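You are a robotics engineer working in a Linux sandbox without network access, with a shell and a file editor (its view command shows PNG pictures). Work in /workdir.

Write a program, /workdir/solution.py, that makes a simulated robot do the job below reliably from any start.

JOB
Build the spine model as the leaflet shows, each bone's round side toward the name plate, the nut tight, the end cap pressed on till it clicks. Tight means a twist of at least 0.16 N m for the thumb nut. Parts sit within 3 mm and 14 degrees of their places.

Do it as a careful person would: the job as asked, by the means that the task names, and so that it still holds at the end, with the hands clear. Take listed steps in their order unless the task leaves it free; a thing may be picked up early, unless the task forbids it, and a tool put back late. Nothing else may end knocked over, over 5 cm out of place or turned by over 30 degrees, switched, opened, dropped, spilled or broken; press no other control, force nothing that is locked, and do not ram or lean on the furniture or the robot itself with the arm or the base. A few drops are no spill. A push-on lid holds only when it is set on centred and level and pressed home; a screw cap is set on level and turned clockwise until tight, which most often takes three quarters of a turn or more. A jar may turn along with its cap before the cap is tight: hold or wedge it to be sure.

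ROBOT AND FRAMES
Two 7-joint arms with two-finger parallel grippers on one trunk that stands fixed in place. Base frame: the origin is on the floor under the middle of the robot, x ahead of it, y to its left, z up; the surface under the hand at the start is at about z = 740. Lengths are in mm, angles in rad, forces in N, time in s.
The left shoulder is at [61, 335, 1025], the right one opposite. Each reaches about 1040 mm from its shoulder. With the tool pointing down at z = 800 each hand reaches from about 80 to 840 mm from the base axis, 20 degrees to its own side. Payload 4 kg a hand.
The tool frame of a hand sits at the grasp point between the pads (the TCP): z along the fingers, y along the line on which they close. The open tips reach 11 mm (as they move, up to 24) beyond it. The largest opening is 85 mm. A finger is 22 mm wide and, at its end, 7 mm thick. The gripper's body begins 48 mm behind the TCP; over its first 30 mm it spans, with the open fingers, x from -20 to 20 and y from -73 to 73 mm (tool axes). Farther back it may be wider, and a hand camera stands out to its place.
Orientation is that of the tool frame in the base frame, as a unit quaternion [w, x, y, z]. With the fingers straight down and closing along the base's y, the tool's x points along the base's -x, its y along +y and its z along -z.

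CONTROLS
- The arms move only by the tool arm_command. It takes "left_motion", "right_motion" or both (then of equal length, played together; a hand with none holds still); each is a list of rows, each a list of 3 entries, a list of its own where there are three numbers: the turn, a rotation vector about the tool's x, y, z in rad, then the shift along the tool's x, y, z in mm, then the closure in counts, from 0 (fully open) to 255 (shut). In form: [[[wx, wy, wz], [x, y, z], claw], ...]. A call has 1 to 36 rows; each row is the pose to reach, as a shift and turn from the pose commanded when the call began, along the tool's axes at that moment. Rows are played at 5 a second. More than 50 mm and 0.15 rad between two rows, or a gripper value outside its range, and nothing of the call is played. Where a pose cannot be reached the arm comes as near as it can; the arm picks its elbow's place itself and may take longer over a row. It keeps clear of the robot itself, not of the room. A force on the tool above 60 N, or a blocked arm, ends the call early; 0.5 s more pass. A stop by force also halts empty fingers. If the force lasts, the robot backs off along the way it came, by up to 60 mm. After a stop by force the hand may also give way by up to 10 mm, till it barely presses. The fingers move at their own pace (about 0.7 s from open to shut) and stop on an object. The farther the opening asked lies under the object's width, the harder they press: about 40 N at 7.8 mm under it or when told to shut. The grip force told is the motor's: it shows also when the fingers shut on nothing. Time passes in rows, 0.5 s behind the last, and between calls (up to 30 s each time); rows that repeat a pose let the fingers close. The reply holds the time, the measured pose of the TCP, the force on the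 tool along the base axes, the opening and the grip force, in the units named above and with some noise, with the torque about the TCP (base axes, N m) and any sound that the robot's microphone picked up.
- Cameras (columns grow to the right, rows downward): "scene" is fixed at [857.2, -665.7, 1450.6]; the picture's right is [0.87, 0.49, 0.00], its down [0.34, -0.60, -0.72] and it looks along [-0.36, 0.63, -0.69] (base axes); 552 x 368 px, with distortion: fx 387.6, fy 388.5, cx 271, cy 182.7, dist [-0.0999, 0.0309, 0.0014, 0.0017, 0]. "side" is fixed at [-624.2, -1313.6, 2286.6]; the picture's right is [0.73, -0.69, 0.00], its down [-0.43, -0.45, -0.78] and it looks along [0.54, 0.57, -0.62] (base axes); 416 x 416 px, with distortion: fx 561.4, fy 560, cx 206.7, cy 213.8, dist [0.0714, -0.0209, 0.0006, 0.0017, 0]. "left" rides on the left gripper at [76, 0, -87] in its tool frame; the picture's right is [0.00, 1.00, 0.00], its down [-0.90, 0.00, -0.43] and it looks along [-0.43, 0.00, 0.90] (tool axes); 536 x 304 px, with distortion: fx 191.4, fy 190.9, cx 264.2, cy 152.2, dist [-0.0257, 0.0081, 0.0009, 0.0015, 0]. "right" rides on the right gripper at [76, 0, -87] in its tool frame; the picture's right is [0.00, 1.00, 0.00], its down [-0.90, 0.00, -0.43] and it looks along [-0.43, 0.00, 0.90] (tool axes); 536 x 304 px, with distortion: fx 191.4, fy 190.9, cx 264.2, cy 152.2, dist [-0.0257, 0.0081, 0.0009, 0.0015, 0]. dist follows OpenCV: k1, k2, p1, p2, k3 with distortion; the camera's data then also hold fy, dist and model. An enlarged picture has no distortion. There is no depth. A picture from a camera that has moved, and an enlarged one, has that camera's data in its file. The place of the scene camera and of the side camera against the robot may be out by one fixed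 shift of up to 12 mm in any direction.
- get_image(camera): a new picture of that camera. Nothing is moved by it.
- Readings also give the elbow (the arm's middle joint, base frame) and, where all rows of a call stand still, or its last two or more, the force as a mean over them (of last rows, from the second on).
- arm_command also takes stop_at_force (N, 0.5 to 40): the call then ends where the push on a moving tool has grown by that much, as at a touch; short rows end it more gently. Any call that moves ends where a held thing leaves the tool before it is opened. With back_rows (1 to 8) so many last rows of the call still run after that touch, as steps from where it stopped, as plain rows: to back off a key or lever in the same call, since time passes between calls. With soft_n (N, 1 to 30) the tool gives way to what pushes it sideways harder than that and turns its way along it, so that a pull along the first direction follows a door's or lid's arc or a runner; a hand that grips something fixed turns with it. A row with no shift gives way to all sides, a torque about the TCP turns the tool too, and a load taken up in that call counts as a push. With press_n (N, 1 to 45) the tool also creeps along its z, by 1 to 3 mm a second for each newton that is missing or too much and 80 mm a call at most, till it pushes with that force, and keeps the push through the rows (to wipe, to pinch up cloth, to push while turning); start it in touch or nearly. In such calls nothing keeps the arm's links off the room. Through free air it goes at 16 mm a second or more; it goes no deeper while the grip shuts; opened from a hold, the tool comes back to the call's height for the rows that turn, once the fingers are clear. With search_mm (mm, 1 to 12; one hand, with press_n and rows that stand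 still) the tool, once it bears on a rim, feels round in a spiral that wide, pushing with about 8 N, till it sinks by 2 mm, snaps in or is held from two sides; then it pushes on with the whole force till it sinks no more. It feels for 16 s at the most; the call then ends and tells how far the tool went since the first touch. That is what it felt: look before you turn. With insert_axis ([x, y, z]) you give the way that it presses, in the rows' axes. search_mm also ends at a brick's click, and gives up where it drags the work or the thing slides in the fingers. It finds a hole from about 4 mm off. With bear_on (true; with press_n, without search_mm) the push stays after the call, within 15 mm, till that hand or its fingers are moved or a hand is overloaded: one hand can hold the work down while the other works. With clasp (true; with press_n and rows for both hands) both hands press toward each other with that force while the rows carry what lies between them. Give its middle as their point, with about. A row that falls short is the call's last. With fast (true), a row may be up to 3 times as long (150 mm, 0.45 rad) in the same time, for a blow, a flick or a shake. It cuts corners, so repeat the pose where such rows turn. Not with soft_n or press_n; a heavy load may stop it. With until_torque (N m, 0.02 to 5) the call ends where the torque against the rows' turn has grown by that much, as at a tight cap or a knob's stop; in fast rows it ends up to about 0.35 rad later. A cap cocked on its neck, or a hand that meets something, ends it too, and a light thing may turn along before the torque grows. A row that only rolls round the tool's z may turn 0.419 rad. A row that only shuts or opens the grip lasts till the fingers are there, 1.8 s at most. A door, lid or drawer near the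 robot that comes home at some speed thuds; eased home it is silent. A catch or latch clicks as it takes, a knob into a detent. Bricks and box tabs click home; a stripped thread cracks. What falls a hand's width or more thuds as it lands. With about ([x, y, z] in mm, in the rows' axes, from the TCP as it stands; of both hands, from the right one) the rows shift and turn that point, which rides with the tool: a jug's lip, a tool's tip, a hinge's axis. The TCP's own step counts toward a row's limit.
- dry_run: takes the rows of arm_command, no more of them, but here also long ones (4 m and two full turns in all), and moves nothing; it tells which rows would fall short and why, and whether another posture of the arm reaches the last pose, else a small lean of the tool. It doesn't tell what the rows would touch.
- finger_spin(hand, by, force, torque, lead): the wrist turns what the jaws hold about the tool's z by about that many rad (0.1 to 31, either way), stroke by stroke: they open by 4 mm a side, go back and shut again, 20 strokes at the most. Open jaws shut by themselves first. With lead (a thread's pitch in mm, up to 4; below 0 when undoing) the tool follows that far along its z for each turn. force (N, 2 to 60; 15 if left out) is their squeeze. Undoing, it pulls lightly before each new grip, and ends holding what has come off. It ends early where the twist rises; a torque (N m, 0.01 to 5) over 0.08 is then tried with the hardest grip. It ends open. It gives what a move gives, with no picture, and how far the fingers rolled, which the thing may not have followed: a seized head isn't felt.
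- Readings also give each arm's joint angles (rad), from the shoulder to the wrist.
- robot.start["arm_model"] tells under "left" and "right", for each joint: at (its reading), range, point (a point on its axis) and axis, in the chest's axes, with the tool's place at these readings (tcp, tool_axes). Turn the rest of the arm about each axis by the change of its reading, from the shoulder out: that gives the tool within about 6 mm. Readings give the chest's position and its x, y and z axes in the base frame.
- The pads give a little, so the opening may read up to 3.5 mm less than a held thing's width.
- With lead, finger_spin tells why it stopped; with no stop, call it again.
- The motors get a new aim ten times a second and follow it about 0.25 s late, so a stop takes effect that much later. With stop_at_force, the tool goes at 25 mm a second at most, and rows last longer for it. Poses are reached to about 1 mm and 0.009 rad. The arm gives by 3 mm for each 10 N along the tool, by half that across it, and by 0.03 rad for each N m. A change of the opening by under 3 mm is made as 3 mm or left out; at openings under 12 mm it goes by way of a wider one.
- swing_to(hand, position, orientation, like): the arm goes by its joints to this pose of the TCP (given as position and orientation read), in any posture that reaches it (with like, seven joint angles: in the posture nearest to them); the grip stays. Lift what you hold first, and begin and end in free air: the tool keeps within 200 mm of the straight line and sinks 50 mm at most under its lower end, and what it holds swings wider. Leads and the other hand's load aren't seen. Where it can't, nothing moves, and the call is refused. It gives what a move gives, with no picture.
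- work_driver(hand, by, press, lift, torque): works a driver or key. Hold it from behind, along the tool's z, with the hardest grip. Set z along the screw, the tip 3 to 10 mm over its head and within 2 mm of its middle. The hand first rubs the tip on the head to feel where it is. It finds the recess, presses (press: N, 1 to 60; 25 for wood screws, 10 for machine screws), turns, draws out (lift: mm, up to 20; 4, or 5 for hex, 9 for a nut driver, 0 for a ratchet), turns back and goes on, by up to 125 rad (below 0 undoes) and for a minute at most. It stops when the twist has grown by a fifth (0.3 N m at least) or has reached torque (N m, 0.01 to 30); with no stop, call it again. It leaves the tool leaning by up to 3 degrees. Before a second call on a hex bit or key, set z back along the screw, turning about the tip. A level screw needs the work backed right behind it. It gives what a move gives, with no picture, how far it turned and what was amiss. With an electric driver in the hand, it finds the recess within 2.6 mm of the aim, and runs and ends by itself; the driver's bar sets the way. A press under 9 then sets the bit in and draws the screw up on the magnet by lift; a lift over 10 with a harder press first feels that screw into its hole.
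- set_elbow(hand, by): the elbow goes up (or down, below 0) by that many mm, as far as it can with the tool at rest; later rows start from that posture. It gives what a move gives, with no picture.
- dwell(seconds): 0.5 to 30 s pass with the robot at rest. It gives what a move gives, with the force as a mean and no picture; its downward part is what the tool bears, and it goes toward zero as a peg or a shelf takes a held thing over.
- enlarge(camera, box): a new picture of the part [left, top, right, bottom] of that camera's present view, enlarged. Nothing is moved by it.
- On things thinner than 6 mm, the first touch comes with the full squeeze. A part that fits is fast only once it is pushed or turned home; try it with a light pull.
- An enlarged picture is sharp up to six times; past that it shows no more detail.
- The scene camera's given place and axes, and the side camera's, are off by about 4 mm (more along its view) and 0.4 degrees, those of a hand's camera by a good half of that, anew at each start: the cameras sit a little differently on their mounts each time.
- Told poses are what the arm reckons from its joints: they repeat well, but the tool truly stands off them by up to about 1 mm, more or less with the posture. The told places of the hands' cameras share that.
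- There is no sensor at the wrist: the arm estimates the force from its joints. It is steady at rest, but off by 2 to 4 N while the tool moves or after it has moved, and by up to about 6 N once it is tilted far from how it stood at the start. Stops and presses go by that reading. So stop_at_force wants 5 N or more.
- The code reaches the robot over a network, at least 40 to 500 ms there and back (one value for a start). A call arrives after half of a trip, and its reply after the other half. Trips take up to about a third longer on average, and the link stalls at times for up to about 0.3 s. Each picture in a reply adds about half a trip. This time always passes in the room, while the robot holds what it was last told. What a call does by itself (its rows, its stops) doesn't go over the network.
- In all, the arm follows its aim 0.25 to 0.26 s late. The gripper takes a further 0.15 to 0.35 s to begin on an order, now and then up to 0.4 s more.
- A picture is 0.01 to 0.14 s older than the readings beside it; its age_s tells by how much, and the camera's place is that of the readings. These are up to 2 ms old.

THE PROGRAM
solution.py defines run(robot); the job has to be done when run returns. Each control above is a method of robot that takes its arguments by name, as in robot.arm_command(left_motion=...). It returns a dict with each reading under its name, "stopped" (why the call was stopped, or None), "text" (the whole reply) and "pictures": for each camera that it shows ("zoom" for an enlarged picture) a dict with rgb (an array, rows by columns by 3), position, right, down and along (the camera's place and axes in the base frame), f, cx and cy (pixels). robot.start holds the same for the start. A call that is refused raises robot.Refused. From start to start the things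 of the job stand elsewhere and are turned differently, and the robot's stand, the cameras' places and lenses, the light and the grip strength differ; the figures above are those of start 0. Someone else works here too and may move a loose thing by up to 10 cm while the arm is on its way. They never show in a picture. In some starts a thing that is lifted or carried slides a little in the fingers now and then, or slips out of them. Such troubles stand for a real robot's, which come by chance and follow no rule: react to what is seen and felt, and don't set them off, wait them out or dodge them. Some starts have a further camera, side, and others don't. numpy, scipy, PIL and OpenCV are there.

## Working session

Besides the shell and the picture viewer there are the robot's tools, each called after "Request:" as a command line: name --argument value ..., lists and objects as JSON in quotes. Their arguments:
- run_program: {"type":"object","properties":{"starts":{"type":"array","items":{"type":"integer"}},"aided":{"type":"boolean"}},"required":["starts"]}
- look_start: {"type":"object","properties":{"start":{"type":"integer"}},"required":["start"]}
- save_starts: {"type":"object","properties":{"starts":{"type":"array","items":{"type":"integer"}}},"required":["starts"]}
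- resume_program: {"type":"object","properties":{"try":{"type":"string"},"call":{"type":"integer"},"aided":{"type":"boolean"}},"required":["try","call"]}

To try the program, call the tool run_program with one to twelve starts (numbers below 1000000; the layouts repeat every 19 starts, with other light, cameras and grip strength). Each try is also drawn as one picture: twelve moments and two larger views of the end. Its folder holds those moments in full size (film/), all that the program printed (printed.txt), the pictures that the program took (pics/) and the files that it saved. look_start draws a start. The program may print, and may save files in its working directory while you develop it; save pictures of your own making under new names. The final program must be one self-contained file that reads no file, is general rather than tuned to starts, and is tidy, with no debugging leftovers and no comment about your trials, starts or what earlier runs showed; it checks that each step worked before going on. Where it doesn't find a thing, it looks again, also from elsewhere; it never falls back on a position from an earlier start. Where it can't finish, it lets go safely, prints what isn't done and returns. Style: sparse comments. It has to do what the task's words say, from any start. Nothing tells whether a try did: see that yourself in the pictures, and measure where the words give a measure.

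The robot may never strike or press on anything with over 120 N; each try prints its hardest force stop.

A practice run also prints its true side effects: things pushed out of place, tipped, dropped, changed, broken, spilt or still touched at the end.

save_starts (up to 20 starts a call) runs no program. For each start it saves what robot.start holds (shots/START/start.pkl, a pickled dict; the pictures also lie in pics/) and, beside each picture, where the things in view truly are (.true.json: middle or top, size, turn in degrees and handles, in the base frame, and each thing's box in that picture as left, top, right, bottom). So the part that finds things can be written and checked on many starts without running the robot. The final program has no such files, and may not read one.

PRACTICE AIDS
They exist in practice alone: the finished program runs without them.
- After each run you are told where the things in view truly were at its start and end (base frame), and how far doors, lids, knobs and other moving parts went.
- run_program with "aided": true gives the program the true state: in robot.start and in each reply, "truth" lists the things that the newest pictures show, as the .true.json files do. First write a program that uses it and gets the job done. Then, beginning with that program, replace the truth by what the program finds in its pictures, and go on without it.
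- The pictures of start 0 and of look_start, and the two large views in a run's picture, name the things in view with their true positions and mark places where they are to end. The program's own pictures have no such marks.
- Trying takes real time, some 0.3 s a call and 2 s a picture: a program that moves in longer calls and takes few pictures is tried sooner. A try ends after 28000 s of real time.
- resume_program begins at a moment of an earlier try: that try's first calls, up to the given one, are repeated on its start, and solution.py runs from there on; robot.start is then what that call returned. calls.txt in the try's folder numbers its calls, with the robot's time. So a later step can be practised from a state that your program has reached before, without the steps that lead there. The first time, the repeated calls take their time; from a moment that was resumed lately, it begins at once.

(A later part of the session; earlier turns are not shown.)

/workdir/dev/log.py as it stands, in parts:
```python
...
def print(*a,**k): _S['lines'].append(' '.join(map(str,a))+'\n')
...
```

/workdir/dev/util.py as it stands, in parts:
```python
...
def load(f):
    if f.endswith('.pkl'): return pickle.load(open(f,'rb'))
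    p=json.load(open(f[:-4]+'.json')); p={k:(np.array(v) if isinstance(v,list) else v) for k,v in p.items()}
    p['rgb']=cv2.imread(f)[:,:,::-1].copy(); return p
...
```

View /workdir/pics/p.png

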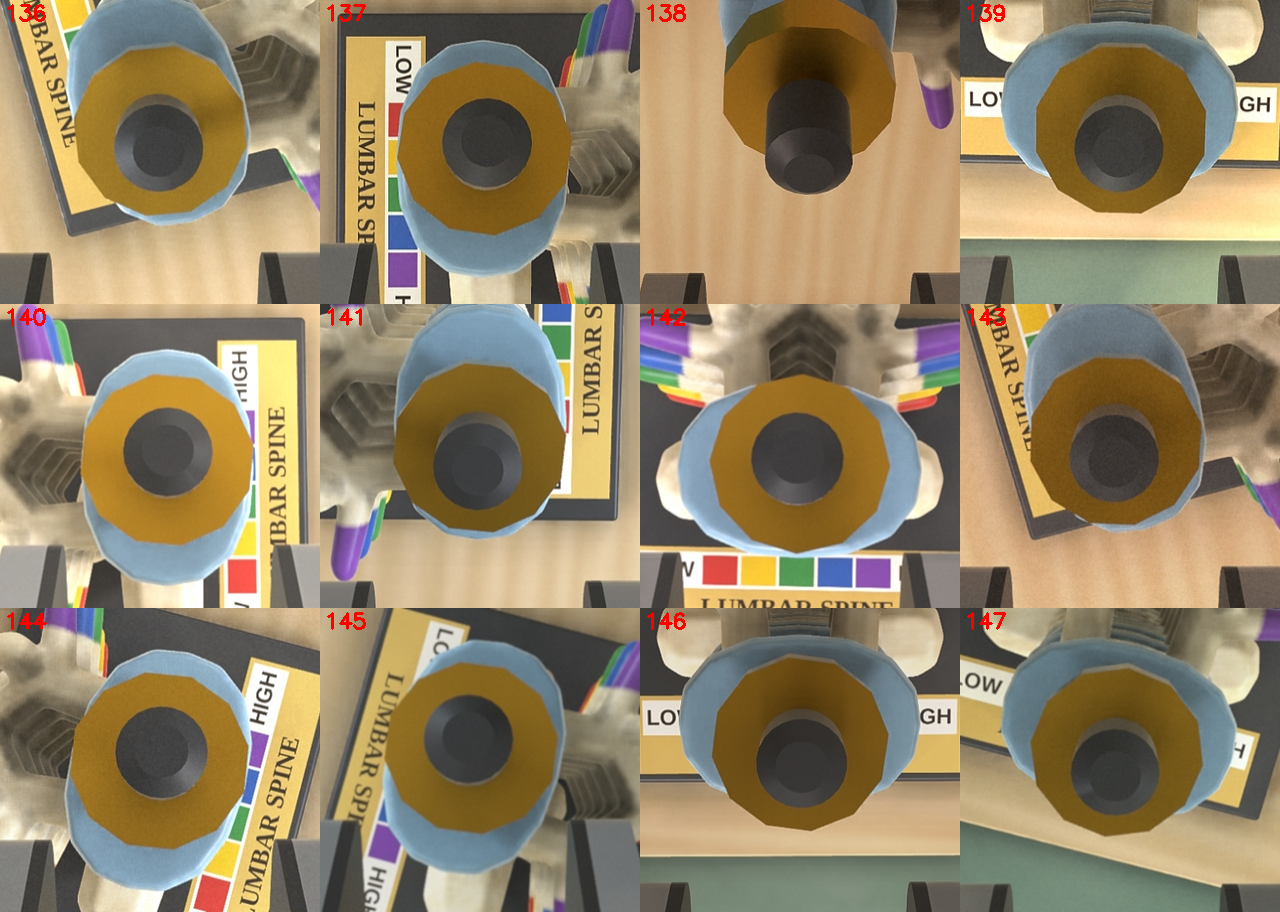

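View /workdir/pics/q.png

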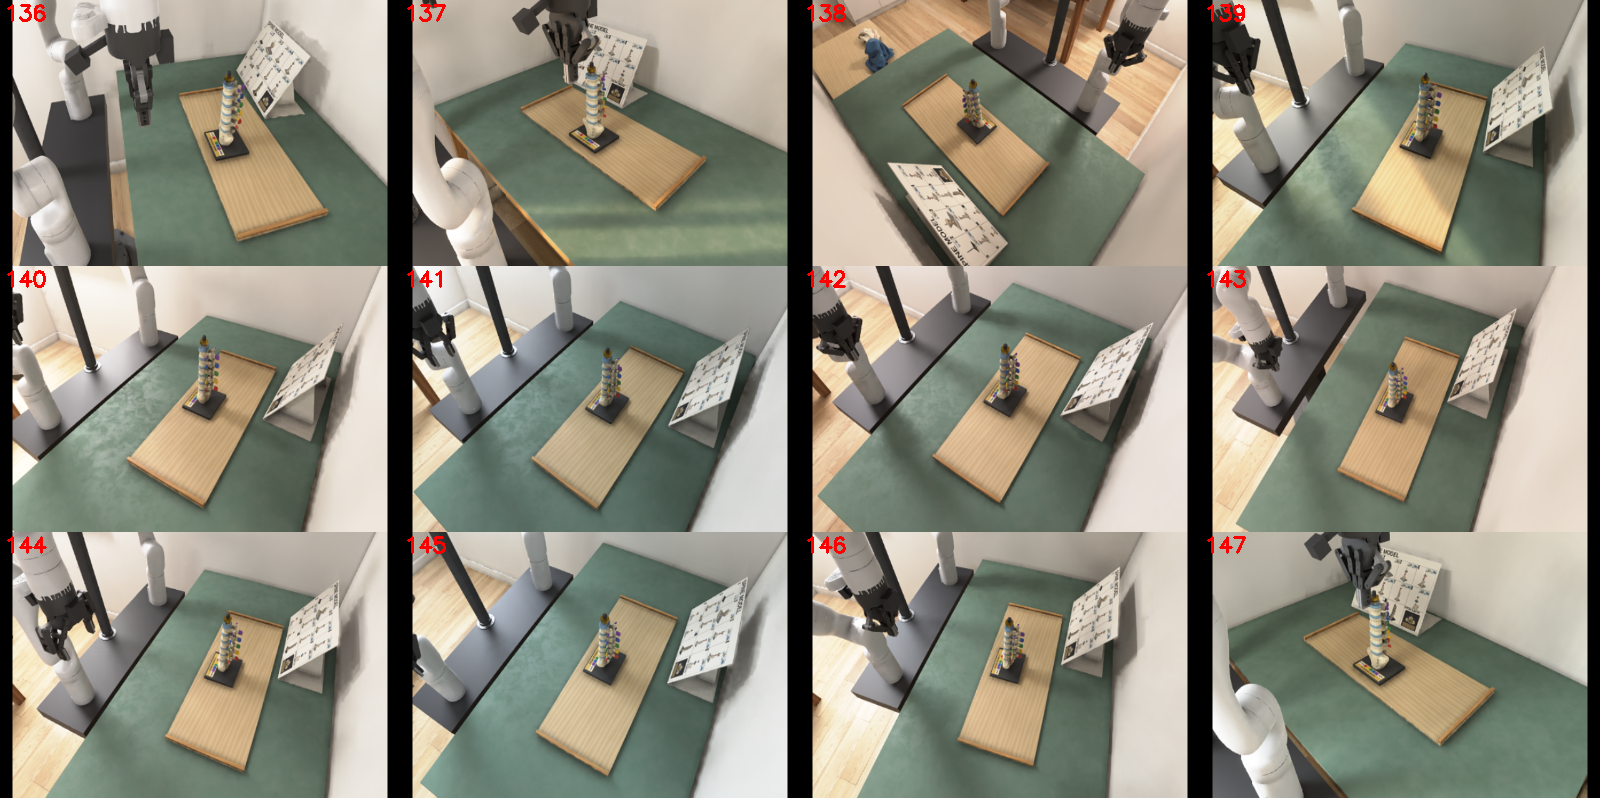

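```bash
cd /workdir && grep -h "STOP finger_spin" runs/044_start1*/log.txt | sed 's/^\[[0-9|]*\] //' | sort | uniq -c | cut -c1-200; python3 - <<'E'
import pickle,glob
for d in sorted(glob.glob('/workdir/runs/044_start1*/log.pk')):
    L=pickle.load(open(d,'rb')); s=[c for c in L['calls'] if c[1]=='finger_spin']
    if s: print(d[-10:-7],[(c[2]['torque'].__round__(2),round(c[3].get('fingers rolled',0),1) if not isinstance(c[3].get('fingers rolled'),str) else c[3]['fingers rolled'],bool(c[3]['stopped'])) for c in s], 'end', L['calls'][-1][3]['left_position'],L['calls'][-1][3]['right_position'])
E
for s in 137 147; do tail -6 runs/047_start$s/calls.txt | paste -sd'|'; done
```

```text
     14 STOP finger_spin the twist at the wrist rose to the torque asked for
124 [(0.22, 12.6, False), (0.22, 12.6, False), (0.22, 12.6, False), (0.22, 0.0, True), (0.31, 0.3, False)] end [299.8, 401.0, 1199.8] [300.1, -399.4, 1200.6]
127 [(0.22, 12.6, False), (0.22, 12.6, False), (0.22, 12.6, False), (0.22, 0.2, True), (0.31, 0.0, True)] end [299.2, 401.2, 1199.6] [300.3, -399.8, 1199.6]
128 [(0.22, 12.6, False), (0.22, 12.6, False), (0.22, 12.1, True), (0.31, 0.0, True)] end [300.3, 400.1, 1200.0] [300.3, -400.1, 1199.8]
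129 [(0.22, 12.6, False), (0.22, 12.6, False), (0.22, 12.1, True), (0.31, 0.0, True)] end [300.4, 399.8, 1199.2] [300.8, -401.2, 1199.7]
130 [(0.22, 12.6, False), (0.22, 12.6, False), (0.22, 11.9, True), (0.31, 0.0, True)] end [300.0, 399.6, 1200.2] [300.3, -399.6, 1199.8]
132 [(0.22, 12.6, False), (0.22, 12.6, False), (0.22, 12.1, True), (0.31, 0.0, True)] end [299.4, 399.6, 1199.2] [300.0, -400.1, 1200.0]
133 [(0.22, 12.6, False), (0.22, 12.6, False), (0.22, 12.1, True), (0.31, 0.3, False)] end [300.4, 399.5, 1200.3] [300.3, -399.5, 1200.3]
134 [(0.22, 12.6, False), (0.22, 12.6, False), (0.22, 12.1, True), (0.31, 0.0, True)] end [300.1, 400.3, 1199.4] [299.7, -400.2, 1199.7]
939 2058.4 s arm_command|940 2060.4 s arm_command|941 2064.1 s swing_to|942 2067.9 s swing_to|943 2071.6 s swing_to|944 2075.4 s swing_to
700 1494.7 s arm_command|701 1495.9 s arm_command|702 1497.0 s arm_command|703 1500.2 s swing_to|704 1503.3 s swing_to|705 1506.6 s swing_to
```

View /workdir/runs/047_start137/film.png

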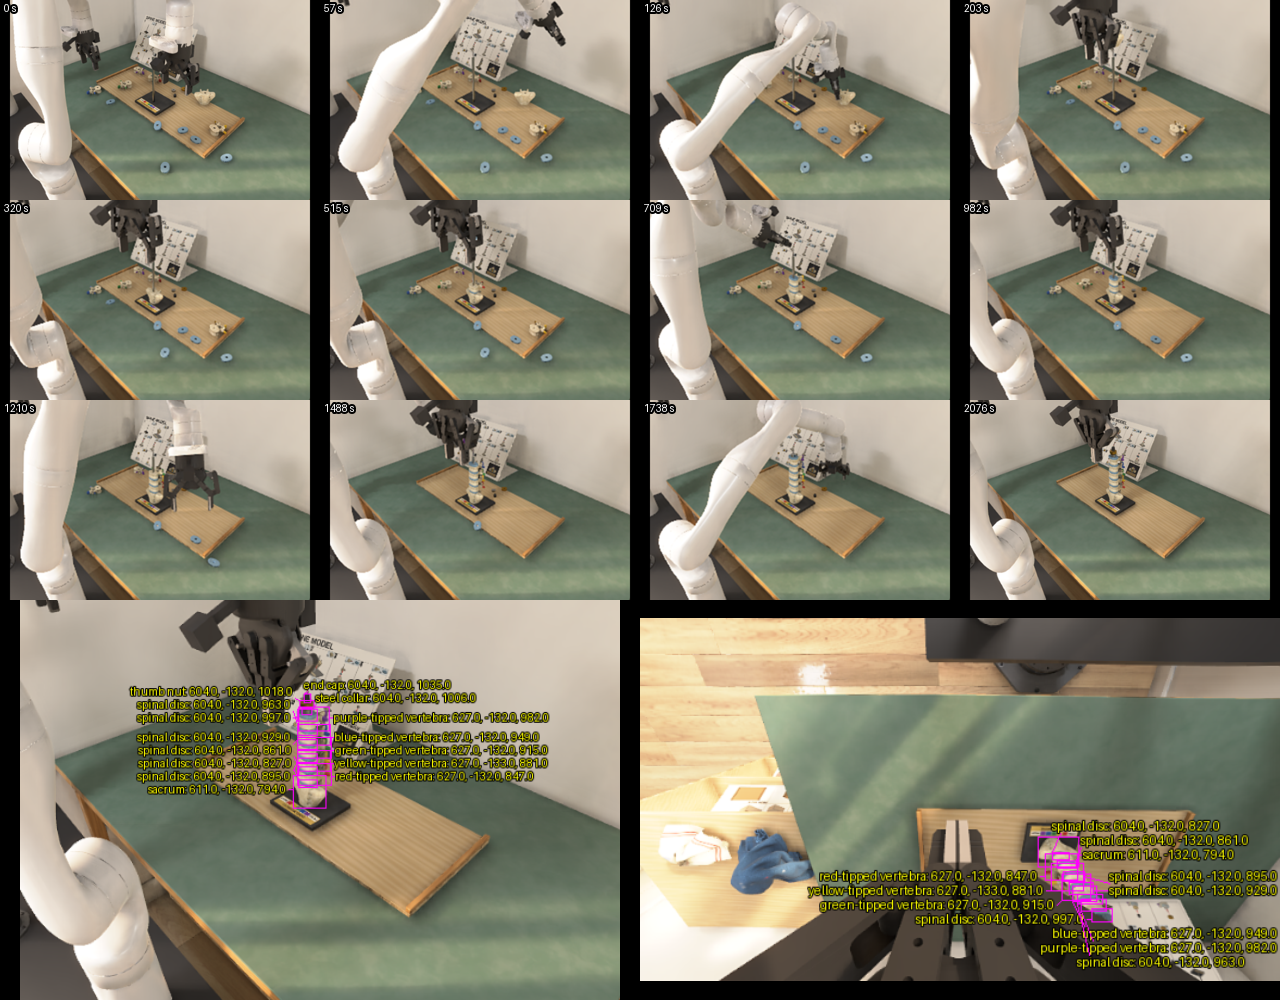

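View /workdir/runs/047_start147/film.png

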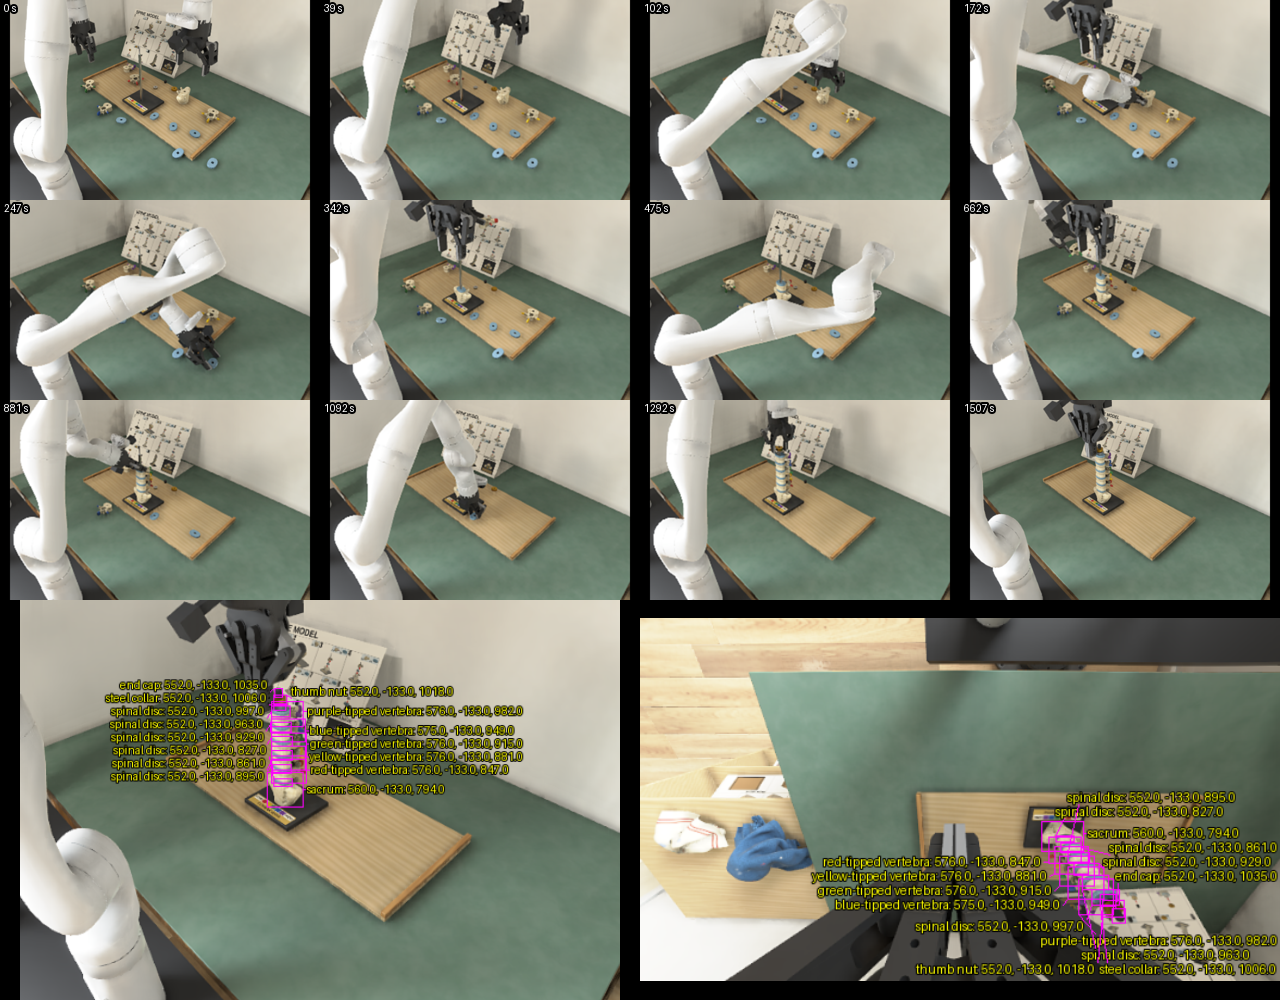

